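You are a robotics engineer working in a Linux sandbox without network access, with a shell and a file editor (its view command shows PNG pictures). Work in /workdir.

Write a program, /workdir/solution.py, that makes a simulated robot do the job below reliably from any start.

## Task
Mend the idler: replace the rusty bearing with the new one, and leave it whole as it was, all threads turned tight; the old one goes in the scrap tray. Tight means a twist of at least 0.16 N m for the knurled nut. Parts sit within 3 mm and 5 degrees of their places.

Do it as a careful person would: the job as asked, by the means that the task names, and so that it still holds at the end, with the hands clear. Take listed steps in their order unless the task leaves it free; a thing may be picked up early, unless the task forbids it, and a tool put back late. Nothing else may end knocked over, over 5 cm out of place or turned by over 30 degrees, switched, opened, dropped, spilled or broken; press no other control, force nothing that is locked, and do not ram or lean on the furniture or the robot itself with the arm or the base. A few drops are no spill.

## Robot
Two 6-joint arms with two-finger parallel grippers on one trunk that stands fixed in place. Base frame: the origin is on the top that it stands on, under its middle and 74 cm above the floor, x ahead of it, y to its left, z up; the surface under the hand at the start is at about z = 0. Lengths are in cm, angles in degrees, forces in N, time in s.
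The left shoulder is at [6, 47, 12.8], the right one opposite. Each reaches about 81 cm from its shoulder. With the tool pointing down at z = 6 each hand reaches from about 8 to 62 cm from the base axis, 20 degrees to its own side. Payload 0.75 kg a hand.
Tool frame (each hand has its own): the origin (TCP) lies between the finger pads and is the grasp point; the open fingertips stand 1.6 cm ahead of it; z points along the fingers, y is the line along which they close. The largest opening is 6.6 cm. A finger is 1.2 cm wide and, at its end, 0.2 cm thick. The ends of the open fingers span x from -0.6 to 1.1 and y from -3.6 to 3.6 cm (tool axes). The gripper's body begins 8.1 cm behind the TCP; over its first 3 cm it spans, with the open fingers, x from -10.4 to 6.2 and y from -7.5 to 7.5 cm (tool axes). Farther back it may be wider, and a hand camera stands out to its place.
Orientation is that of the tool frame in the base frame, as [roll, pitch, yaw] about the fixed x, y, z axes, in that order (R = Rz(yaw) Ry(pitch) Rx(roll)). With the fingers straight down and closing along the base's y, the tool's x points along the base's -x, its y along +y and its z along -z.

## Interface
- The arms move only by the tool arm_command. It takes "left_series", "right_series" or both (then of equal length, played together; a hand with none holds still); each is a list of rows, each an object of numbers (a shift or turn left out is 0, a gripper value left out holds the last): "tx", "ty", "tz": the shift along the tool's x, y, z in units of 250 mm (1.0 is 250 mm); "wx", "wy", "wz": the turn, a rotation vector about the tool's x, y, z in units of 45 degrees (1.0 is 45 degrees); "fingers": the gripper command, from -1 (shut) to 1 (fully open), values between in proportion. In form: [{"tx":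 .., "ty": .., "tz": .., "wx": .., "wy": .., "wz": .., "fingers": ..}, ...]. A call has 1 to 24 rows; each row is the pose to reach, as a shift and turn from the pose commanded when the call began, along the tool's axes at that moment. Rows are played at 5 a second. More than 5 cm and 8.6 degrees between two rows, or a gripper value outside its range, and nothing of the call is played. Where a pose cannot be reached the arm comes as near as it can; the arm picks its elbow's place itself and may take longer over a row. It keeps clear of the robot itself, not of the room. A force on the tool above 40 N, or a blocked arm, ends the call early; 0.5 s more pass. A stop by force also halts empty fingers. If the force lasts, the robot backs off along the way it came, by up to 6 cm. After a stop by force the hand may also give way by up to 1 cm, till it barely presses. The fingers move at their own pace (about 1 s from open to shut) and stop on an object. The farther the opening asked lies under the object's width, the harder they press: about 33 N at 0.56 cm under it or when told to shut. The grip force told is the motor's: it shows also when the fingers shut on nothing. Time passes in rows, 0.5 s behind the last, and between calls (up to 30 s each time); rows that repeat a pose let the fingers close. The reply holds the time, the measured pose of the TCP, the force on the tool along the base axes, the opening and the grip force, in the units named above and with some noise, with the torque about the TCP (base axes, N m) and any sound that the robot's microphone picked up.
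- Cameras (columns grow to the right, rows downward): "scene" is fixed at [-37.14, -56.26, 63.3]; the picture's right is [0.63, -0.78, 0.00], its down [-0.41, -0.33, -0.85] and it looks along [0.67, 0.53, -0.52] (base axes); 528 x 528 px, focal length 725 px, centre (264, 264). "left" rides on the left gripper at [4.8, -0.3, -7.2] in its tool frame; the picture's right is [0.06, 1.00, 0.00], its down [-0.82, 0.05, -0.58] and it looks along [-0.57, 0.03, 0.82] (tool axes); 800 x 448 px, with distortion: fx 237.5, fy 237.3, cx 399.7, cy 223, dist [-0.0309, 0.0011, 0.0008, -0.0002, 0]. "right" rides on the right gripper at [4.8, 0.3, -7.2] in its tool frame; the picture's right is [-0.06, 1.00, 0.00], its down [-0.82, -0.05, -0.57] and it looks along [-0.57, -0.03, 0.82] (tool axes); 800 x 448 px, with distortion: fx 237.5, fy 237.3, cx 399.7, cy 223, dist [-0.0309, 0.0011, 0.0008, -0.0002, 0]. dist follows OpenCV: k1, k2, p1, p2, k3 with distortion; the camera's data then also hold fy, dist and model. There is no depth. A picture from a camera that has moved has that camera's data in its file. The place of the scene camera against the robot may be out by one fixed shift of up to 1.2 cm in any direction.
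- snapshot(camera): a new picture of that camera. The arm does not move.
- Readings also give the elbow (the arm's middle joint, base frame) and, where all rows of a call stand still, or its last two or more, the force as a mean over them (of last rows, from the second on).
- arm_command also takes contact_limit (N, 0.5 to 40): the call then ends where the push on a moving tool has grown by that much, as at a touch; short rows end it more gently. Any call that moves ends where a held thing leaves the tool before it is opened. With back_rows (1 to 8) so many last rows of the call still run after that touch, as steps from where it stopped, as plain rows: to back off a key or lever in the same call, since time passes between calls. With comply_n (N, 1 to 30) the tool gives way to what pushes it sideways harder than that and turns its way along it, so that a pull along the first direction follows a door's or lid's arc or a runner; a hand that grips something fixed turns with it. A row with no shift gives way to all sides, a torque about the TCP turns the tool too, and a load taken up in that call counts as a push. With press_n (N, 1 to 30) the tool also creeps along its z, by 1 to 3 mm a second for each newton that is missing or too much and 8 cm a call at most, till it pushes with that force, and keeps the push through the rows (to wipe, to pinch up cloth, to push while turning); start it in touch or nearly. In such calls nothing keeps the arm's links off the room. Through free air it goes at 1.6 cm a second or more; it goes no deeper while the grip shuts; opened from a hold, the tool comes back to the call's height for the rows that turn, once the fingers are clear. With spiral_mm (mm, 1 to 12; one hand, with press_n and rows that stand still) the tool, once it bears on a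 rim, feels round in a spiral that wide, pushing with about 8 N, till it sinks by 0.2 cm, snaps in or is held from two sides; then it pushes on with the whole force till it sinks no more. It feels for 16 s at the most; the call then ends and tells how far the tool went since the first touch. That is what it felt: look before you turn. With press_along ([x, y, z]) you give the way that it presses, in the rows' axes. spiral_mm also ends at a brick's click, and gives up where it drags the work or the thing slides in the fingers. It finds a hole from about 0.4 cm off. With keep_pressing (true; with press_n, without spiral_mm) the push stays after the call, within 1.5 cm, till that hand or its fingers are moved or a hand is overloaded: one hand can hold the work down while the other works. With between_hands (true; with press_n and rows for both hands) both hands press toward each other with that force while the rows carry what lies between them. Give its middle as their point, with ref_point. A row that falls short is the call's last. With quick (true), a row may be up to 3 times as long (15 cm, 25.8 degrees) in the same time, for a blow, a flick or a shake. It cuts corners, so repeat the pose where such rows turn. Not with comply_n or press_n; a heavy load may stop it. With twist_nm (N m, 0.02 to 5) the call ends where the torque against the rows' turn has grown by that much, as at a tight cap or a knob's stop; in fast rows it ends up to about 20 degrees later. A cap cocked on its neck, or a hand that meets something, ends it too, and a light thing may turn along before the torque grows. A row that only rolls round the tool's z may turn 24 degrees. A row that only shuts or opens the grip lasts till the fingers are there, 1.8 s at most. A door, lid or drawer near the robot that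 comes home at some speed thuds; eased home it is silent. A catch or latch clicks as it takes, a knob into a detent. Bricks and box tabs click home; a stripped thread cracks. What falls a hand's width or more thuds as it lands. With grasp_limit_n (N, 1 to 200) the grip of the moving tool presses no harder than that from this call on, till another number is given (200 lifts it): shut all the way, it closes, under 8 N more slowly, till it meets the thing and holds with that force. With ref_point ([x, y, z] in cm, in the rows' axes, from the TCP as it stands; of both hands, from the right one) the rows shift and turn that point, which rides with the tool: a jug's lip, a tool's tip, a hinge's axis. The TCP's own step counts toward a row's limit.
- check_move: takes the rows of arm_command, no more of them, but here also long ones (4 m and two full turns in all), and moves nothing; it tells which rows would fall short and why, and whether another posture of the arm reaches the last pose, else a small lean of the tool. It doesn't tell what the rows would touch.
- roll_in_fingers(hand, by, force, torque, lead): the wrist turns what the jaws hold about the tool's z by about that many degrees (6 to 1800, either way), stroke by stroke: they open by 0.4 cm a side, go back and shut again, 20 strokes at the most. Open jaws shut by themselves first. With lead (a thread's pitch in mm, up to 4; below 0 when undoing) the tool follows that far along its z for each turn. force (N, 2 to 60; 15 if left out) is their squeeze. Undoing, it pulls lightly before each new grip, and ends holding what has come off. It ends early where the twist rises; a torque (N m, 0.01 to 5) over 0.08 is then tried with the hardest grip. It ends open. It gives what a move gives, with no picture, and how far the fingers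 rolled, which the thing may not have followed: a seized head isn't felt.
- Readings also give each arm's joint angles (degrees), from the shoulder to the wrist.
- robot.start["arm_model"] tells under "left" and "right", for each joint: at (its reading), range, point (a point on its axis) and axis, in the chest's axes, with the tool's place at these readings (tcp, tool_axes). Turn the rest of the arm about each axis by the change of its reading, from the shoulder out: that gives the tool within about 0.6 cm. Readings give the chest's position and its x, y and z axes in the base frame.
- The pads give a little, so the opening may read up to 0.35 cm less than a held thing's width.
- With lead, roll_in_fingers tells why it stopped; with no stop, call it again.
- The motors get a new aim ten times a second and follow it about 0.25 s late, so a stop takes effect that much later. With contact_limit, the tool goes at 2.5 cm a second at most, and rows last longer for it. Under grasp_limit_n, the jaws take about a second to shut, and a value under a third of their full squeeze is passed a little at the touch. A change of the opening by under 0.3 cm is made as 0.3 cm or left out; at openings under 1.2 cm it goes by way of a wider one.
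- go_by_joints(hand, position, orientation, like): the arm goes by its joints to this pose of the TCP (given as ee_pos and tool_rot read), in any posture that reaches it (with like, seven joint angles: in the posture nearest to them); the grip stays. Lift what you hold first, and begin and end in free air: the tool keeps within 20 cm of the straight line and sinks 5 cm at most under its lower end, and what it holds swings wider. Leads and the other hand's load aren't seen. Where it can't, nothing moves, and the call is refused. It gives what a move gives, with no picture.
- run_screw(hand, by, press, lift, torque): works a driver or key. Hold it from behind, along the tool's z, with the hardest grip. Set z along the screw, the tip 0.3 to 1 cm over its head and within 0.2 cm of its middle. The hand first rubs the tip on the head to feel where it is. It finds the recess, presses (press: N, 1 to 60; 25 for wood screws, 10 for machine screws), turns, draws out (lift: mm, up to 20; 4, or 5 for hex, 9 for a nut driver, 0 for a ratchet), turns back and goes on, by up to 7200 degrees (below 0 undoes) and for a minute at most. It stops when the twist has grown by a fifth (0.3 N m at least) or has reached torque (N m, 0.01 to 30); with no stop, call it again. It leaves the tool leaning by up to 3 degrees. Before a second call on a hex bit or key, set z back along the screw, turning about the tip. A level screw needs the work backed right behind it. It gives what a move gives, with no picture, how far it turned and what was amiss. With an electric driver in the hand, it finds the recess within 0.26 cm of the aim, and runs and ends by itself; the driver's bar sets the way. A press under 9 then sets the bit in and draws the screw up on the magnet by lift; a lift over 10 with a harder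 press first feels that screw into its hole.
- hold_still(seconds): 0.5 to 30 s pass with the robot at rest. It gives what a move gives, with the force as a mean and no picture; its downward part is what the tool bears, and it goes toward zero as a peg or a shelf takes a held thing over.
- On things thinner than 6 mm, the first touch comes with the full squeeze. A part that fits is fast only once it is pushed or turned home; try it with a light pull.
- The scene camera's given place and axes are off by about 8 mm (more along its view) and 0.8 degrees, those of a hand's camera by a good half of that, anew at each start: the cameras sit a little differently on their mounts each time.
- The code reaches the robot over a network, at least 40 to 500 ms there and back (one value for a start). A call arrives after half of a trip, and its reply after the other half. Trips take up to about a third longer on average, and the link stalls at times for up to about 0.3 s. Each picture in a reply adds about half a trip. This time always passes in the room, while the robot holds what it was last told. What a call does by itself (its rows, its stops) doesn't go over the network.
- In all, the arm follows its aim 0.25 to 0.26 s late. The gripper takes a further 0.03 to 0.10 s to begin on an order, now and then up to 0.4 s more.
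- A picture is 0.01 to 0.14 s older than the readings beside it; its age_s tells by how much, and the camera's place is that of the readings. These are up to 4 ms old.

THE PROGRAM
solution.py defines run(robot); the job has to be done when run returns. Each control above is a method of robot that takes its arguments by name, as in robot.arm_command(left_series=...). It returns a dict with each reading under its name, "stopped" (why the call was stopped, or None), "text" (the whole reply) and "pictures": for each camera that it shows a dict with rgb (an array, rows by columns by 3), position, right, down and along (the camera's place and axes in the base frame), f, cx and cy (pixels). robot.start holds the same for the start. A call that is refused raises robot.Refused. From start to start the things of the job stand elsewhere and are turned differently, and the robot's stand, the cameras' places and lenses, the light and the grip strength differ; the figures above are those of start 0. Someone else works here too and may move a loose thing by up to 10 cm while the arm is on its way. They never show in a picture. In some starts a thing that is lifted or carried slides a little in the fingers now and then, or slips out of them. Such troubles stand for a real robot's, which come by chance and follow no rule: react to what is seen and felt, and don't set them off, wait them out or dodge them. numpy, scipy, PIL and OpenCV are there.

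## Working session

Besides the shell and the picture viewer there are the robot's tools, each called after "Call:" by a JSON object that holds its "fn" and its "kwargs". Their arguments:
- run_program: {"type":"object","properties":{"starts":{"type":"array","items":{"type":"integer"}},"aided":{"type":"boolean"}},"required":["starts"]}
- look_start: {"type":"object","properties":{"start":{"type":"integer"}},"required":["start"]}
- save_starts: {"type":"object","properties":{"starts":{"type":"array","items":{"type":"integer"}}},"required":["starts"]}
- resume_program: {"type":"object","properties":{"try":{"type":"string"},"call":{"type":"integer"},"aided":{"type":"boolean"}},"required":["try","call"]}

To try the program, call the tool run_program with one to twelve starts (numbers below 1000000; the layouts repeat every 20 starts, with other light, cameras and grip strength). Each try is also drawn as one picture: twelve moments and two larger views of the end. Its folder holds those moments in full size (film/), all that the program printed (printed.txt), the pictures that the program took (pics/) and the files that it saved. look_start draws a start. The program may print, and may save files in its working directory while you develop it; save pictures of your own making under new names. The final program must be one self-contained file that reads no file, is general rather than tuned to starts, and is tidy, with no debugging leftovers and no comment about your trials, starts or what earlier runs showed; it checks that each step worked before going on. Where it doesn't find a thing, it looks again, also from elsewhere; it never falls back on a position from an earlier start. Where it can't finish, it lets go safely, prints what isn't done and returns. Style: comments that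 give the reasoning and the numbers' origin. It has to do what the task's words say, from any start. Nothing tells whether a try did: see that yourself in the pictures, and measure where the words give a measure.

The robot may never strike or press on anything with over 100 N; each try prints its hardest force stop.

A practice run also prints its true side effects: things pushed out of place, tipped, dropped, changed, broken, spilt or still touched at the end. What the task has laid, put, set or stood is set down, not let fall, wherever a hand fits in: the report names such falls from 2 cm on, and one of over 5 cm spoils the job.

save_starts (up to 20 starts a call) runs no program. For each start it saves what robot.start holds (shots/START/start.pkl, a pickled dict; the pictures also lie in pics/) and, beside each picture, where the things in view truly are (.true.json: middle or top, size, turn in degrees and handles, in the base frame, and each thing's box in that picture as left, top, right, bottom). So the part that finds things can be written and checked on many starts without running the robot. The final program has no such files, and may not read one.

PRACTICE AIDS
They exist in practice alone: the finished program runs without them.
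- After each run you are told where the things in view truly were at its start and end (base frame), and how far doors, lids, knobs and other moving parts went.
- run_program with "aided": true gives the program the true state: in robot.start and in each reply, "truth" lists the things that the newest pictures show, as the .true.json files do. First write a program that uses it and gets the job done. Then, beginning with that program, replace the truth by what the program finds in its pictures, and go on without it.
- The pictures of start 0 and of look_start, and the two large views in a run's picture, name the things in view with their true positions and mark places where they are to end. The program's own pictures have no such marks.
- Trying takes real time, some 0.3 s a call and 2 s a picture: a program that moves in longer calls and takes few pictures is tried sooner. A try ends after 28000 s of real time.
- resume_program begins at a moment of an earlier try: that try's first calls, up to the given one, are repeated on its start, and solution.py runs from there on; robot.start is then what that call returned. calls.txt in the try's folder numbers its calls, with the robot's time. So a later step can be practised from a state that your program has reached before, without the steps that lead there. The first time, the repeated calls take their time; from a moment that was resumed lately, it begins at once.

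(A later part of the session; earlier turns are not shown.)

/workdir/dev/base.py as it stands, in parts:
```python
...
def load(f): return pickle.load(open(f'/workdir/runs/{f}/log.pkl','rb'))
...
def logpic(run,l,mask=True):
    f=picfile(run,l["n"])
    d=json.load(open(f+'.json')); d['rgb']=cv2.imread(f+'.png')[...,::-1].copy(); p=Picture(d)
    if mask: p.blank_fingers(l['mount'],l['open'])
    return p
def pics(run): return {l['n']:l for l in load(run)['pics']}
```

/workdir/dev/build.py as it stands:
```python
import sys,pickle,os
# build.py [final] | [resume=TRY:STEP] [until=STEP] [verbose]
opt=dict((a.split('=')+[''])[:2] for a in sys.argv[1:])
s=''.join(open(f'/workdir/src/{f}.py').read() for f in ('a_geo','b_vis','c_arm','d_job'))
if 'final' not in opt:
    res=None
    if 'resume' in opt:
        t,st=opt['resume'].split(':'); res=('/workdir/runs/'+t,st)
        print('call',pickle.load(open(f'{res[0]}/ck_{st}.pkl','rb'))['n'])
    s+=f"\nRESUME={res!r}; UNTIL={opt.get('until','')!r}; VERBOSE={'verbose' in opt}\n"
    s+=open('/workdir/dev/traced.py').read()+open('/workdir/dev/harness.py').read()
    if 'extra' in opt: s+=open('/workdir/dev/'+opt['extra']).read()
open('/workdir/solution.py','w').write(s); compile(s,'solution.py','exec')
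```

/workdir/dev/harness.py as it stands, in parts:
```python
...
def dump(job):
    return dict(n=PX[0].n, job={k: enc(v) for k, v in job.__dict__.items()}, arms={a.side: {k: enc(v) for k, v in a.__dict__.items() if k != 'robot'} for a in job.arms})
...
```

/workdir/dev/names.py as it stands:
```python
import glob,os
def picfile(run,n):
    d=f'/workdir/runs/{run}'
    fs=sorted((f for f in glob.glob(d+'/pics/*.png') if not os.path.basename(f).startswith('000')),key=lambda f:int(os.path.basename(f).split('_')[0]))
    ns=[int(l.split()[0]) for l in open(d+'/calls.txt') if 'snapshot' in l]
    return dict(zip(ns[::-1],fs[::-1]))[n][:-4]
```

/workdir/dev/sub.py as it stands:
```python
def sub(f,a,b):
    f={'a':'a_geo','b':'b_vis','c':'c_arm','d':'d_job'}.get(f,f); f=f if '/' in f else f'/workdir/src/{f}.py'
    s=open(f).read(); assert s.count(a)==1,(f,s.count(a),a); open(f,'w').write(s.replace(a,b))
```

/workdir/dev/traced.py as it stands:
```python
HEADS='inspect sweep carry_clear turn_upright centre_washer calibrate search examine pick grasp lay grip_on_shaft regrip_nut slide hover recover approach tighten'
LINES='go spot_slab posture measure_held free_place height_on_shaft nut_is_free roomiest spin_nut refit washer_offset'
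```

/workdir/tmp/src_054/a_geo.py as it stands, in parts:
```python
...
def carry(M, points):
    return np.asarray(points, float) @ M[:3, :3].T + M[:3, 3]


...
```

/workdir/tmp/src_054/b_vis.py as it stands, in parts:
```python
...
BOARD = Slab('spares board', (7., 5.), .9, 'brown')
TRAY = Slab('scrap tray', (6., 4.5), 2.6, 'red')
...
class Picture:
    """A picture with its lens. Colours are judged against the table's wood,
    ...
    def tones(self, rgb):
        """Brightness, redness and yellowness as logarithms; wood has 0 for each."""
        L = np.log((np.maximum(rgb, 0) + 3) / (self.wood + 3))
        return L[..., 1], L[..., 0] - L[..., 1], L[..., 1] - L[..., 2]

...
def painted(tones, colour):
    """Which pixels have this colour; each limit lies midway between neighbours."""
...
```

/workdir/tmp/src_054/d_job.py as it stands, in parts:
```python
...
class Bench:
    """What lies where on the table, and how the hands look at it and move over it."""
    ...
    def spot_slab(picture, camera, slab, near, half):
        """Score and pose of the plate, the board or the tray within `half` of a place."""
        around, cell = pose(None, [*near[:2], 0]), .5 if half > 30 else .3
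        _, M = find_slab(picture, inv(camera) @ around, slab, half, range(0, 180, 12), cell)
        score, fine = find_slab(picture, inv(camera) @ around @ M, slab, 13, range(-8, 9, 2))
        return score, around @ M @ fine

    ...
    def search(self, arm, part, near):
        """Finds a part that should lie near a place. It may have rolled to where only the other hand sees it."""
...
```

View /workdir/tmp/a.png

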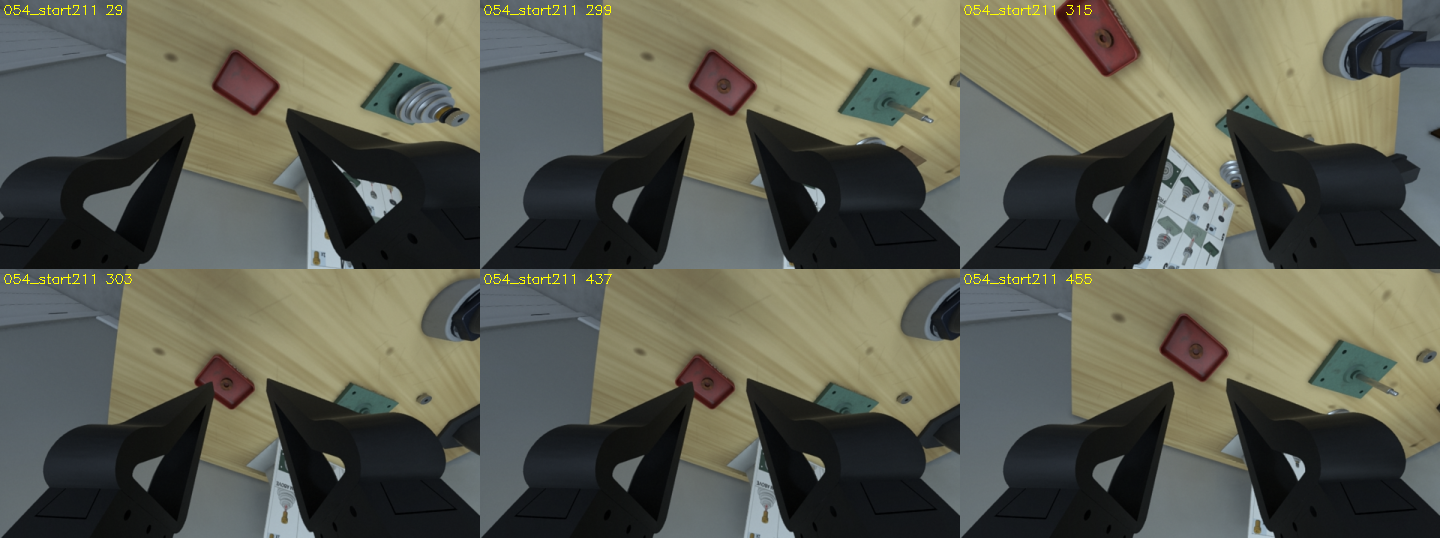

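```bash
cd /workdir && cat > dev/t61.py <<'E'
import sys,re,os; sys.path.insert(0,'/workdir/dev')
from base import *
D={}
for d in sorted(glob.glob('/workdir/runs/0[2-9]*_start*')):
    n=int(re.search(r'(\d+)$',d).group(1)); run=os.path.basename(d)
    if not os.path.exists(d+'/log.pkl'): continue
    try: L=pics(run)
    except Exception: continue
    for l in L.values():
        if 'locate_camera' in l.get('fn','') and (n,l['side']) not in D:
            try: p=logpic(run,l,False)
            except Exception: continue
            w=np.median(p.image[20:170,300:500].reshape(-1,3),0); f=np.median(np.vstack([p.image[330:440,60:200].reshape(-1,3),p.image[330:440,600:740].reshape(-1,3)]),0)
            D[n,l['side']]=(run,w,p.wood,f)
pickle.dump(D,open('/workdir/tmp/t61.pkl','wb'))
ch=lambda w: np.array([w[1],np.log(w[0]/w[1]),np.log(w[1]/w[2])])
W=np.array([ch(v[1]) for v in D.values()]); print(len(W)); 
for k in range(3): print(np.percentile(W[:,k],[0,1,5,25,50,75,95,99,100]), W[:,k].std())
for (k,v),w in zip(D.items(),W):
    if w[2]<.37 or w[1]<.1 or w[1]>.32 or w[2]>.65: print(k,w,ch(v[2]),v[3])
E
python3 dev/t61.py; du -sh runs; df -h . | tail -1
```

```text
270
[ 81.    92.14 102.   112.   122.   131.75 150.55 157.   179.  ] 14.983794
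[0.03 0.11 0.16 0.2  0.22 0.24 0.28 0.29 0.3 ] 0.03749594
[0.28 0.36 0.4  0.43 0.46 0.49 0.52 0.54 0.55] 0.039117333
(105, 'right') [154.     0.14   0.36] [151.     0.14   0.37] [23. 22. 18.]
(129, 'right') [130.     0.08   0.38] [144.     0.08   0.38] [20. 21. 19.]
(170, 'right') [131.     0.18   0.36] [134.     0.18   0.39] [23. 21. 19.]
(171, 'left') [126.     0.04   0.35] [119.     0.06   0.37] [17. 20. 19.]
(194, 'left') [102.     0.19   0.36] [132.     0.17   0.41] [22. 20. 16.]
(211, 'right') [131.     0.03   0.28] [100.     0.12   0.51] [19. 21. 21.]
14G	runs
/dev/vda        252G   15G   67G  19% /
```

```bash
cd /workdir && cat > dev/t62.py <<'E'
import sys,re,os; sys.path.insert(0,'/workdir/dev')
from base import *
from multiprocessing import Pool
D=pickle.load(open('/workdir/tmp/t61.pkl','rb'))
def one(run):
    n=int(re.search(r'(\d+)$',run).group(1)); out=[]
    for k,l in enumerate(pics(run).values()):
        if (n,l['side']) in D and (k%3==0):
            im=cv2.imread(picfile(run,l['n'])+'.png')[::6,::6,::-1].reshape(-1,3)
            out.append((run,l['n'],l['fn'],l['part'],D[n,l['side']][1],im[im[:,0]>35].copy()))
    for c in ('left','right','scene'):
        im=cv2.imread(f'/workdir/runs/{run}/pics/000_{c}.png')[::6,::6,::-1].reshape(-1,3)
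        out.append((run,0,c,None,D[n,c if c!='scene' else 'left'][1],im[im[:,0]>35].copy()))
    return out
runs=[os.path.basename(d) for d in sorted(glob.glob('/workdir/runs/04[1238]_*')+glob.glob('/workdir/runs/05[034]_*'))]
R=sum(Pool(2).map(one,runs),[]); print(len(R)); pickle.dump(R,open('/workdir/tmp/t62.pkl','wb'))
E
time python3 dev/t62.py; cat > dev/t63.py <<'E'
import pickle,numpy as np,collections
np.set_printoptions(precision=2,suppress=True,linewidth=200)
R=pickle.load(open('/workdir/tmp/t62.pkl','rb'))
ch=lambda w: np.array([np.log(w[0]/w[1]),np.log(w[1]/w[2])])
def old(some):
    red, yellow = np.log(some[:, 0] / some[:, 1]), np.log(some[:, 1] / some[:, 2])
    wooden = (yellow > .35) & (yellow < 1) & (red > .05) & (red < .45) & (some[:, 0] > 70)
    return np.median(some[wooden], 0) if wooden.sum() > 50 else np.array([150., 120, 75])
def new(some,P=97,W=.14,N=4):
    some=some[some[:,0]>=min(70,some[:,0].max())]
    yellow=np.log(some[:, 1] / some[:, 2]); peak=np.percentile(yellow,P,method='nearest')
    for _ in range(N):
        wooden=np.abs(yellow-peak)<W
        peak=np.median(yellow[wooden])
    return np.median(some[wooden],0)
if __name__=='__main__':
  O=np.array([old(r[5]+1.) for r in R]); T=np.array([ch(r[4]) for r in R]); hand=np.array([r[2]!='scene' for r in R])
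  for name,E in [('old',O)]+[(a,np.array([new(r[5]+1.,*a) for r in R])) for a in ((97,.14,4),(95,.12,3),(99,.14,5))]:
    e=np.array([ch(w) for w in E])-T
    print(name,'red',np.percentile(e[hand,0],[0,.2,1,50,99,99.8,100]),'yel',np.percentile(e[hand,1],[0,.2,1,50,99,99.8,100]),'bright vs old',np.percentile(np.log(E[:,1]/O[:,1]),[0,.2,1,50,99,99.8,100]))
    print('   scene',np.percentile(e[~hand],[0,50,100],axis=0).T.tolist())
    bad=np.where((np.abs(e).max(1)>.1)&hand)[0]
    print('  ',collections.Counter((R[i][2],R[i][3]) for i in bad).most_common(6), [(R[i][0],R[i][1],e[i].round(2).tolist()) for i in bad[:4]])
E
python3 dev/t63.py
```

```text
4070
old red [-0.05 -0.04 -0.04 -0.01  0.03  0.19  0.19] yel [-0.05 -0.04 -0.03 -0.    0.06  0.19  0.44] bright vs old [0. 0. 0. 0. 0. 0. 0.]
   scene [[-0.06722440788962769, 0.013624768118817174, 0.16021328682422217], [-0.06198732964692266, 0.0013989518314571903, 0.13257960254868845]]
   [(('view/seek_slab', None), 14), (('view/examine', None), 3), (('close_in/grasp', None), 3), (('measure_held/g', 'rusty bearing'), 3), (('approach/g', 'new bearing'), 1), (('view/locate_camera', None), 1)] [('043_start171', 373, [0.18, 0.12]), ('054_start211', 4, [0.19, 0.19]), ('054_start211', 261, [0.19, 0.19]), ('054_start211', 269, [0.19, 0.19])]
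(97, 0.14, 4) red [-0.05 -0.04 -0.04 -0.01  0.02  0.03  0.14] yel [-0.05 -0.04 -0.03 -0.    0.05  0.07  0.61] bright vs old [-0.74 -0.02 -0.01  0.    0.2   0.28  0.64]
   scene [[-0.06722440788962769, 0.014363147586352293, 0.15177441817835743], [-0.06198732964692266, -0.0023515452240533974, 0.12741281913877445]]
   [(('close_in/grasp', None), 1), (('approach/g', 'nut'), 1), (('view/inspect', None), 1), (('measure_held/g', 'nut'), 1)] [('042_start141', 368, [0.05, 0.42]), ('042_start157', 420, [0.07, 0.31]), ('050_start194', 453, [0.14, 0.61]), ('050_start197', 486, [0.14, 0.54])]
(95, 0.12, 3) red [-0.05 -0.04 -0.04 -0.01  0.02  0.02  0.04] yel [-0.05 -0.04 -0.03 -0.    0.05  0.07  0.08] bright vs old [-0.02 -0.02 -0.01  0.    0.2   0.28  0.64]
   scene [[-0.06722440788962769, 0.015283230245834153, 0.15869486102293118], [-0.06198732964692266, 0.0005916425224556376, 0.12741281913877445]]
   [] []
(99, 0.14, 5) red [-0.05 -0.04 -0.04 -0.01  0.15  0.16  0.79] yel [-0.05 -0.04 -0.03 -0.    0.63  0.69  0.74] bright vs old [-1.4  -0.93 -0.85  0.    0.2   0.26  0.53]
   scene [[-0.06722440788962769, 0.014363147586352293, 0.15177441817835743], [-0.06198732964692266, -0.0023515452240533974, 0.12741281913877445]]
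   [(('height_on_shaft/g', None), 40), (('view/examine', None), 14), (('view/sweep', None), 13), (('slide/g', 'pulley'), 9), (('approach/g', 'nut'), 8), (('hover/g', 'nut'), 8)] [('041_start124', 45, [0.16, 0.62]), ('041_start124', 63, [0.15, 0.62]), ('041_start124', 93, [0.13, 0.63]), ('041_start124', 237, [0.18, 0.65])]
real	0m31.580s
user	0m43.388s
sys	0m3.737s
```

```bash
cd /workdir && cat > /tmp/x.py <<'E'
import sys; sys.path.insert(0,'/workdir/dev')
from t63 import *
ref=np.array([ch(new(r[5]+1.,95,.12,3)) for r in R])
for P in (50,65,75,80,85,90,93):
    e=np.array([ch(new(r[5]+1.,P,.12,3)) for r in R])-ref
    print(P,(np.abs(e).max(1)>.05).sum(), collections.Counter(R[i][2] for i in np.where(np.abs(e).max(1)>.05)[0]).most_common(3))
for g in ((.8,1,1.25),(1.15,1,.8),(.65,.65,.65),(1.3,1.3,1.3)):
    e=np.array([ch(new(np.minimum(r[5]*g,255)+1.,88,.12,3)) for r in R])-ref-ch(g)
    print(g,(np.abs(e).max(1)>.05).sum(),np.abs(e).max())
E
python3 /tmp/x.py
```

```text
50 215 [('scene', 44), ('right', 39), ('left', 34)]
65 44 [('right', 19), ('scene', 12), ('left', 10)]
75 11 [('scene', 6), ('right', 4), ('view/sweep', 1)]
80 1 [('scene', 1)]
85 0 []
90 0 []
93 0 []
(0.8, 1, 1.25) 0 0.026072240309774952
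(1.15, 1, 0.8) 0 0.03433072785908936
(0.65, 0.65, 0.65) 1 0.3100206189892869
(1.3, 1.3, 1.3) 47 0.13970939475386485
```

```bash
cd /workdir && python3 - <<'E'
exec(open('/workdir/dev/sub.py').read())
sub('b',"""        red, yellow = np.log(some[:, 0] / some[:, 1]), np.log(some[:, 1] / some[:, 2])
        wooden = (yellow > .35) & (yellow < 1) & (red > .05) & (red < .45) & (some[:, 0] > 70)
        self.wood = np.median(some[wooden], 0) if wooden.sum() > 50 else np.array([150., 120, 75])
""","""        some = some[some[:, 0] > .3 * some[:, 0].max()]
        # Wood makes up over a fifth of these bright pixels, and under 4 % of them are yellower.
        yellow = np.log(some[:, 1] / some[:, 2])
        peak = np.percentile(yellow, 90)
        for _ in range(3):
            wooden = np.abs(yellow - peak) < .12
            peak = np.median(yellow[wooden])
        self.wood = np.median(some[wooden], 0)
""")
E
cat > /tmp/x.py <<'E'
import sys; sys.path.insert(0,'/workdir/dev')
from t63 import *
def n2(some):
    some = some[some[:, 0] > .3 * some[:, 0].max()]
    yellow = np.log(some[:, 1] / some[:, 2]); peak = np.percentile(yellow, 90)
    for _ in range(3):
        wooden = np.abs(yellow - peak) < .12; peak = np.median(yellow[wooden])
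    return np.median(some[wooden], 0), wooden.mean()
ref=np.array([ch(new(r[5]+1.,95,.12,3)) for r in R]); X=[n2(r[5]+1.) for r in R]
e=np.array([ch(x[0]) for x in X])-ref; print(np.abs(e).max(), np.sort([x[1] for x in X])[:10])
E
python3 /tmp/x.py; python3 dev/t60.py | grep -v "scene wrong" | cut -c1-300; python3 - <<'E'
import sys; sys.path.insert(0,'/workdir/dev')
from base import *
exec(open('/workdir/src/c_arm.py').read()); exec(open('/workdir/src/d_job.py').read())
import os,re
S=[]
for d in sorted(glob.glob('/workdir/runs/04[1238]_*')+glob.glob('/workdir/runs/05[34]_*')):
    run=os.path.basename(d)
    if not os.path.exists(d+'/ck_nutoff.pkl'): continue
    ck=pickle.load(open(d+'/ck_nutoff.pkl','rb'))['job']; row={}
    for n,l in pics(run).items():
        if 'seek_slab' in l['fn']:
            for slab,key in ((TRAY,'tray'),(BOARD,'board')):
                M=ck[key][1]; c=carry(inv(l['cam']),M[:3,3])
                if abs(c[0])<4 and -12<c[1]<-4:
                    row.setdefault(key,[]).append(Bench.spot_slab(logpic(run,l),l['cam'],slab,M[:3,3],10)[0])
    S.append((run,min(row.get('tray',[9])),min(row.get('board',[9]))))
print(sorted((round(float(s[1]),2),s[0]) for s in S)[:5]); print(sorted((round(float(s[2]),2),s[0]) for s in S)[:5])
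E
```

```text
0.03687147477590477 [0.15 0.21 0.22 0.22 0.22 0.22 0.23 0.23 0.23 0.23]
135
idler best wrong []
idler min best score [0.36 0.38 0.42 0.43 0.44 0.45 0.46 0.47] max wrong score [0.26 0.26 0.27 0.27 0.28 0.28 0.3  0.3 ]
tray best wrong [(125, [[0.55, 1.24, 43.38, -26.72], [0.72, 10.01, 42.16, -17.09], [0.55, 1.09, 41.72, -26.12]])]
tray min best score [0.49 0.65 0.65 0.66 0.7  0.7  0.72 0.74] max wrong score [0.15 0.15 0.15 0.15 0.15 0.17 0.18 0.18]
board best wrong []
board min best score [0.31 0.5  0.5  0.71 0.71 0.72 0.72 0.72] max wrong score [0.3  0.3  0.3  0.3  0.31 0.33 0.41 0.42]
[(0.81, '054_start211'), (0.84, '054_start210'), (0.85, '042_start150'), (0.85, '043_start159'), (0.85, '054_start209')]
[(0.85, '043_start161'), (0.85, '054_start211'), (0.87, '041_start124'), (0.87, '054_start212'), (0.88, '042_start144')]
```

Call:
{"fn": "save_starts", "kwargs": {"starts": [300,301,302,303,304,305,306,307,308,309,310,311,312,313,314,315,316,317,318,319]}}

```text
shots/300: start.pkl, pics/000_scene.true.json, pics/000_right.true.json, pics/000_left.true.json
shots/301: start.pkl, pics/000_scene.true.json, pics/000_right.true.json, pics/000_left.true.json
shots/302: start.pkl, pics/000_scene.true.json, pics/000_right.true.json, pics/000_left.true.json
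shots/303: start.pkl, pics/000_scene.true.json, pics/000_right.true.json, pics/000_left.true.json
shots/304: start.pkl, pics/000_scene.true.json, pics/000_right.true.json, pics/000_left.true.json
shots/305: start.pkl, pics/000_scene.true.json, pics/000_right.true.json, pics/000_left.true.json
shots/306: start.pkl, pics/000_scene.true.json, pics/000_right.true.json, pics/000_left.true.json
shots/307: start.pkl, pics/000_scene.true.json, pics/000_right.true.json, pics/000_left.true.json
shots/308: start.pkl, pics/000_scene.true.json, pics/000_right.true.json, pics/000_left.true.json
shots/309: start.pkl, pics/000_scene.true.json, pics/000_right.true.json, pics/000_left.true.json
shots/310: start.pkl, pics/000_scene.true.json, pics/000_right.true.json, pics/000_left.true.json
shots/311: start.pkl, pics/000_scene.true.json, pics/000_right.true.json, pics/000_left.true.json
shots/312: start.pkl, pics/000_scene.true.json, pics/000_right.true.json, pics/000_left.true.json
shots/313: start.pkl, pics/000_scene.true.json, pics/000_right.true.json, pics/000_left.true.json
shots/314: start.pkl, pics/000_scene.true.json, pics/000_right.true.json, pics/000_left.true.json
shots/315: start.pkl, pics/000_scene.true.json, pics/000_right.true.json, pics/000_left.true.json
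shots/316: start.pkl, pics/000_scene.true.json, pics/000_right.true.json, pics/000_left.true.json
shots/317: start.pkl, pics/000_scene.true.json, pics/000_right.true.json, pics/000_left.true.json
shots/318: start.pkl, pics/000_scene.true.json, pics/000_right.true.json, pics/000_left.true.json
shots/319: start.pkl, pics/000_scene.true.json, pics/000_right.true.json, pics/000_left.true.json
```

```bash
ls /workdir/shots/300 /workdir/shots/300/pics
```

```text
/workdir/shots/300:
pics
start.pkl

/workdir/shots/300/pics:
000_left.json
000_left.png
000_left.true.json
000_right.json
000_right.png
000_right.true.json
000_scene.json
000_scene.png
000_scene.true.json
```

Call:
{"fn": "save_starts", "kwargs": {"starts": [320,321,322,323,324,325,326,327,328,329,330,331,332,333,334,335,336,337,338,339]}}

```text
shots/320: start.pkl, pics/000_scene.true.json, pics/000_right.true.json, pics/000_left.true.json
shots/321: start.pkl, pics/000_scene.true.json, pics/000_right.true.json, pics/000_left.true.json
shots/322: start.pkl, pics/000_scene.true.json, pics/000_right.true.json, pics/000_left.true.json
shots/323: start.pkl, pics/000_scene.true.json, pics/000_right.true.json, pics/000_left.true.json
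shots/324: start.pkl, pics/000_scene.true.json, pics/000_right.true.json, pics/000_left.true.json
shots/325: start.pkl, pics/000_scene.true.json, pics/000_right.true.json, pics/000_left.true.json
shots/326: start.pkl, pics/000_scene.true.json, pics/000_right.true.json, pics/000_left.true.json
shots/327: start.pkl, pics/000_scene.true.json, pics/000_right.true.json, pics/000_left.true.json
shots/328: start.pkl, pics/000_scene.true.json, pics/000_right.true.json, pics/000_left.true.json
shots/329: start.pkl, pics/000_scene.true.json, pics/000_right.true.json, pics/000_left.true.json
shots/330: start.pkl, pics/000_scene.true.json, pics/000_right.true.json, pics/000_left.true.json
shots/331: start.pkl, pics/000_scene.true.json, pics/000_right.true.json, pics/000_left.true.json
shots/332: start.pkl, pics/000_scene.true.json, pics/000_right.true.json, pics/000_left.true.json
shots/333: start.pkl, pics/000_scene.true.json, pics/000_right.true.json, pics/000_left.true.json
shots/334: start.pkl, pics/000_scene.true.json, pics/000_right.true.json, pics/000_left.true.json
shots/335: start.pkl, pics/000_scene.true.json, pics/000_right.true.json, pics/000_left.true.json
shots/336: start.pkl, pics/000_scene.true.json, pics/000_right.true.json, pics/000_left.true.json
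shots/337: start.pkl, pics/000_scene.true.json, pics/000_right.true.json, pics/000_left.true.json
shots/338: start.pkl, pics/000_scene.true.json, pics/000_right.true.json, pics/000_left.true.json
shots/339: start.pkl, pics/000_scene.true.json, pics/000_right.true.json, pics/000_left.true.json
```

Call:
{"fn": "save_starts", "kwargs": {"starts": [340,341,342,343,344,345,346,347,348,349,350,351,352,353,354,355,356,357,358,359]}}

```text
shots/340: start.pkl, pics/000_scene.true.json, pics/000_right.true.json, pics/000_left.true.json
shots/341: start.pkl, pics/000_scene.true.json, pics/000_right.true.json, pics/000_left.true.json
shots/342: start.pkl, pics/000_scene.true.json, pics/000_right.true.json, pics/000_left.true.json
shots/343: start.pkl, pics/000_scene.true.json, pics/000_right.true.json, pics/000_left.true.json
shots/344: start.pkl, pics/000_scene.true.json, pics/000_right.true.json, pics/000_left.true.json
shots/345: start.pkl, pics/000_scene.true.json, pics/000_right.true.json, pics/000_left.true.json
shots/346: start.pkl, pics/000_scene.true.json, pics/000_right.true.json, pics/000_left.true.json
shots/347: start.pkl, pics/000_scene.true.json, pics/000_right.true.json, pics/000_left.true.json
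shots/348: start.pkl, pics/000_scene.true.json, pics/000_right.true.json, pics/000_left.true.json
shots/349: start.pkl, pics/000_scene.true.json, pics/000_right.true.json, pics/000_left.true.json
shots/350: start.pkl, pics/000_scene.true.json, pics/000_right.true.json, pics/000_left.true.json
shots/351: start.pkl, pics/000_scene.true.json, pics/000_right.true.json, pics/000_left.true.json
shots/352: start.pkl, pics/000_scene.true.json, pics/000_right.true.json, pics/000_left.true.json
shots/353: start.pkl, pics/000_scene.true.json, pics/000_right.true.json, pics/000_left.true.json
shots/354: start.pkl, pics/000_scene.true.json, pics/000_right.true.json, pics/000_left.true.json
shots/355: start.pkl, pics/000_scene.true.json, pics/000_right.true.json, pics/000_left.true.json
shots/356: start.pkl, pics/000_scene.true.json, pics/000_right.true.json, pics/000_left.true.json
shots/357: start.pkl, pics/000_scene.true.json, pics/000_right.true.json, pics/000_left.true.json
shots/358: start.pkl, pics/000_scene.true.json, pics/000_right.true.json, pics/000_left.true.json
shots/359: start.pkl, pics/000_scene.true.json, pics/000_right.true.json, pics/000_left.true.json
```

Call:
{"fn": "save_starts", "kwargs": {"starts": [360,361,362,363,364,365,366,367,368,369,370,371,372,373,374,375,376,377,378,379]}}

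```text
shots/360: start.pkl, pics/000_scene.true.json, pics/000_right.true.json, pics/000_left.true.json
shots/361: start.pkl, pics/000_scene.true.json, pics/000_right.true.json, pics/000_left.true.json
shots/362: start.pkl, pics/000_scene.true.json, pics/000_right.true.json, pics/000_left.true.json
shots/363: start.pkl, pics/000_scene.true.json, pics/000_right.true.json, pics/000_left.true.json
shots/364: start.pkl, pics/000_scene.true.json, pics/000_right.true.json, pics/000_left.true.json
shots/365: start.pkl, pics/000_scene.true.json, pics/000_right.true.json, pics/000_left.true.json
shots/366: start.pkl, pics/000_scene.true.json, pics/000_right.true.json, pics/000_left.true.json
shots/367: start.pkl, pics/000_scene.true.json, pics/000_right.true.json, pics/000_left.true.json
shots/368: start.pkl, pics/000_scene.true.json, pics/000_right.true.json, pics/000_left.true.json
shots/369: start.pkl, pics/000_scene.true.json, pics/000_right.true.json, pics/000_left.true.json
shots/370: start.pkl, pics/000_scene.true.json, pics/000_right.true.json, pics/000_left.true.json
shots/371: start.pkl, pics/000_scene.true.json, pics/000_right.true.json, pics/000_left.true.json
shots/372: start.pkl, pics/000_scene.true.json, pics/000_right.true.json, pics/000_left.true.json
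shots/373: start.pkl, pics/000_scene.true.json, pics/000_right.true.json, pics/000_left.true.json
shots/374: start.pkl, pics/000_scene.true.json, pics/000_right.true.json, pics/000_left.true.json
shots/375: start.pkl, pics/000_scene.true.json, pics/000_right.true.json, pics/000_left.true.json
shots/376: start.pkl, pics/000_scene.true.json, pics/000_right.true.json, pics/000_left.true.json
shots/377: start.pkl, pics/000_scene.true.json, pics/000_right.true.json, pics/000_left.true.json
shots/378: start.pkl, pics/000_scene.true.json, pics/000_right.true.json, pics/000_left.true.json
shots/379: start.pkl, pics/000_scene.true.json, pics/000_right.true.json, pics/000_left.true.json
```

Call:
{"fn": "save_starts", "kwargs": {"starts": [380,381,382,383,384,385,386,387,388,389,390,391,392,393,394,395,396,397,398,399]}}

```text
shots/380: start.pkl, pics/000_scene.true.json, pics/000_right.true.json, pics/000_left.true.json
shots/381: start.pkl, pics/000_scene.true.json, pics/000_right.true.json, pics/000_left.true.json
shots/382: start.pkl, pics/000_scene.true.json, pics/000_right.true.json, pics/000_left.true.json
shots/383: start.pkl, pics/000_scene.true.json, pics/000_right.true.json, pics/000_left.true.json
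shots/384: start.pkl, pics/000_scene.true.json, pics/000_right.true.json, pics/000_left.true.json
shots/385: start.pkl, pics/000_scene.true.json, pics/000_right.true.json, pics/000_left.true.json
shots/386: start.pkl, pics/000_scene.true.json, pics/000_right.true.json, pics/000_left.true.json
shots/387: start.pkl, pics/000_scene.true.json, pics/000_right.true.json, pics/000_left.true.json
shots/388: start.pkl, pics/000_scene.true.json, pics/000_right.true.json, pics/000_left.true.json
shots/389: start.pkl, pics/000_scene.true.json, pics/000_right.true.json, pics/000_left.true.json
shots/390: start.pkl, pics/000_scene.true.json, pics/000_right.true.json, pics/000_left.true.json
shots/391: start.pkl, pics/000_scene.true.json, pics/000_right.true.json, pics/000_left.true.json
shots/392: start.pkl, pics/000_scene.true.json, pics/000_right.true.json, pics/000_left.true.json
shots/393: start.pkl, pics/000_scene.true.json, pics/000_right.true.json, pics/000_left.true.json
shots/394: start.pkl, pics/000_scene.true.json, pics/000_right.true.json, pics/000_left.true.json
shots/395: start.pkl, pics/000_scene.true.json, pics/000_right.true.json, pics/000_left.true.json
shots/396: start.pkl, pics/000_scene.true.json, pics/000_right.true.json, pics/000_left.true.json
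shots/397: start.pkl, pics/000_scene.true.json, pics/000_right.true.json, pics/000_left.true.json
shots/398: start.pkl, pics/000_scene.true.json, pics/000_right.true.json, pics/000_left.true.json
shots/399: start.pkl, pics/000_scene.true.json, pics/000_right.true.json, pics/000_left.true.json
```

Call:
{"fn": "save_starts", "kwargs": {"starts": [400,401,402,403,404,405,406,407,408,409,410,411,412,413,414,415,416,417,418,419]}}

```text
shots/400: start.pkl, pics/000_scene.true.json, pics/000_right.true.json, pics/000_left.true.json
shots/401: start.pkl, pics/000_scene.true.json, pics/000_right.true.json, pics/000_left.true.json
shots/402: start.pkl, pics/000_scene.true.json, pics/000_right.true.json, pics/000_left.true.json
shots/403: start.pkl, pics/000_scene.true.json, pics/000_right.true.json, pics/000_left.true.json
shots/404: start.pkl, pics/000_scene.true.json, pics/000_right.true.json, pics/000_left.true.json
shots/405: start.pkl, pics/000_scene.true.json, pics/000_right.true.json, pics/000_left.true.json
shots/406: start.pkl, pics/000_scene.true.json, pics/000_right.true.json, pics/000_left.true.json
shots/407: start.pkl, pics/000_scene.true.json, pics/000_right.true.json, pics/000_left.true.json
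shots/408: start.pkl, pics/000_scene.true.json, pics/000_right.true.json, pics/000_left.true.json
shots/409: start.pkl, pics/000_scene.true.json, pics/000_right.true.json, pics/000_left.true.json
shots/410: start.pkl, pics/000_scene.true.json, pics/000_right.true.json, pics/000_left.true.json
shots/411: start.pkl, pics/000_scene.true.json, pics/000_right.true.json, pics/000_left.true.json
shots/412: start.pkl, pics/000_scene.true.json, pics/000_right.true.json, pics/000_left.true.json
shots/413: start.pkl, pics/000_scene.true.json, pics/000_right.true.json, pics/000_left.true.json
shots/414: start.pkl, pics/000_scene.true.json, pics/000_right.true.json, pics/000_left.true.json
shots/415: start.pkl, pics/000_scene.true.json, pics/000_right.true.json, pics/000_left.true.json
shots/416: start.pkl, pics/000_scene.true.json, pics/000_right.true.json, pics/000_left.true.json
shots/417: start.pkl, pics/000_scene.true.json, pics/000_right.true.json, pics/000_left.true.json
shots/418: start.pkl, pics/000_scene.true.json, pics/000_right.true.json, pics/000_left.true.json
shots/419: start.pkl, pics/000_scene.true.json, pics/000_right.true.json, pics/000_left.true.json
```

```bash
cd /workdir && cat > dev/t64.py <<'E'
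import sys,re,os; sys.path.insert(0,'/workdir/dev')
from base import *
D={}
for d in sorted(glob.glob('/workdir/runs/0[3-9]*_start*'))+glob.glob('/workdir/shots/???'):
    n=int(re.search(r'(\d+)$',d).group(1))
    if all(glob.glob(f'{d}/pics/000_{c}.png') for c in ('scene','left','right')): D.setdefault(n,d)
rows=[]
for n,d in D.items():
    for c in ('left','right'):
        f=f'{d}/pics/000_{c}'; j=json.load(open(f+'.json')); j['rgb']=cv2.imread(f+'.png')[...,::-1].copy(); p=Picture(j)
        g=p.image.mean(2); w=p.wood
        t=p.tones(cv2.GaussianBlur(p.image,(0,0),2)); m=cv2.erode(np.uint8(painted(t,'wood')),np.ones((9,9)))>0
        hp=cv2.filter2D(g,-1,np.array([[1,-2,1],[-2,4,-2],[1,-2,1]])/6.)
        grain=np.sqrt(np.mean(hp[m]**2))/w[1]*100
        gr=lambda s: np.hypot(*np.gradient(cv2.GaussianBlur(g,(0,0),s)))
        a,b=gr(.3),gr(2.5); k=b>np.percentile(b,99.3)
        sharp=np.percentile((a/b)[k],85)
        rows.append((n,c[0],w[1],np.log(w[0]/w[1]),np.log(w[1]/w[2]),grain,sharp,p.focal[0]))
for k,name in enumerate(('bright','red','yellow','grain','sharp','f'),2):
    s=sorted(rows,key=lambda r:r[k]); f=lambda r:f'{r[0]}{r[1]}:{r[k]:.2f}'
    print(name,' '.join(map(f,s[:6])),'|',f'{s[len(s)//2][k]:.2f}','|',' '.join(map(f,s[-6:])))
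E
python3 dev/t64.py; python3 dev/t60.py | grep -v "scene wrong" | cut -c1-400
```

```text
bright 391l:97.00 306r:98.00 312r:98.00 366l:99.00 129l:100.00 134l:100.00 | 128.00 | 347r:167.00 348r:169.00 192r:171.00 325r:171.00 402l:175.00 365r:176.00
red 171l:0.04 211r:0.05 129r:0.08 140l:0.12 144l:0.12 149r:0.13 | 0.22 | 307r:0.29 165l:0.29 336l:0.29 404r:0.30 377r:0.31 359r:0.32
yellow 211r:0.29 171l:0.34 334r:0.37 173l:0.37 416r:0.37 357r:0.37 | 0.46 | 169l:0.54 138r:0.54 377r:0.54 361l:0.55 166r:0.55 361r:0.55
grain 160l:0.19 147r:0.21 138l:0.23 192l:0.23 373l:0.23 120l:0.23 | 0.45 | 198r:0.99 146r:1.01 364l:1.02 185l:1.05 189r:1.07 312r:1.08
sharp 416r:2.20 139r:2.24 178l:2.29 199l:2.30 168l:2.30 310r:2.30 | 3.18 | 381l:4.12 336l:4.14 344l:4.16 361r:4.17 143r:4.20 151l:4.31
f 100l:237.50 100r:237.50 101l:237.50 101r:237.50 105l:237.50 105r:237.50 | 237.50 | 312l:237.50 312r:237.50 391l:237.50 391r:237.50 402l:237.50 402r:237.50
255
idler best wrong []
idler min best score [0.36 0.38 0.4  0.4  0.41 0.41 0.42 0.42] max wrong score [0.27 0.28 0.28 0.29 0.3  0.3  0.3  0.31]
tray best wrong [(125, [[0.55, 1.24, 43.38, -26.72], [0.72, 10.01, 42.16, -17.09], [0.55, 1.09, 41.72, -26.12]])]
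tray min best score [0.38 0.47 0.49 0.65 0.65 0.66 0.66 0.67] max wrong score [0.15 0.15 0.17 0.17 0.17 0.18 0.18 0.18]
board best wrong []
board min best score [0.31 0.5  0.5  0.52 0.69 0.71 0.71 0.72] max wrong score [0.3  0.31 0.31 0.31 0.33 0.33 0.41 0.42]
```

```bash
cd /workdir && python3 dev/build.py && rm -rf tmp/src_055 && cp -r src tmp/src_055
```

```text
(no output)
```

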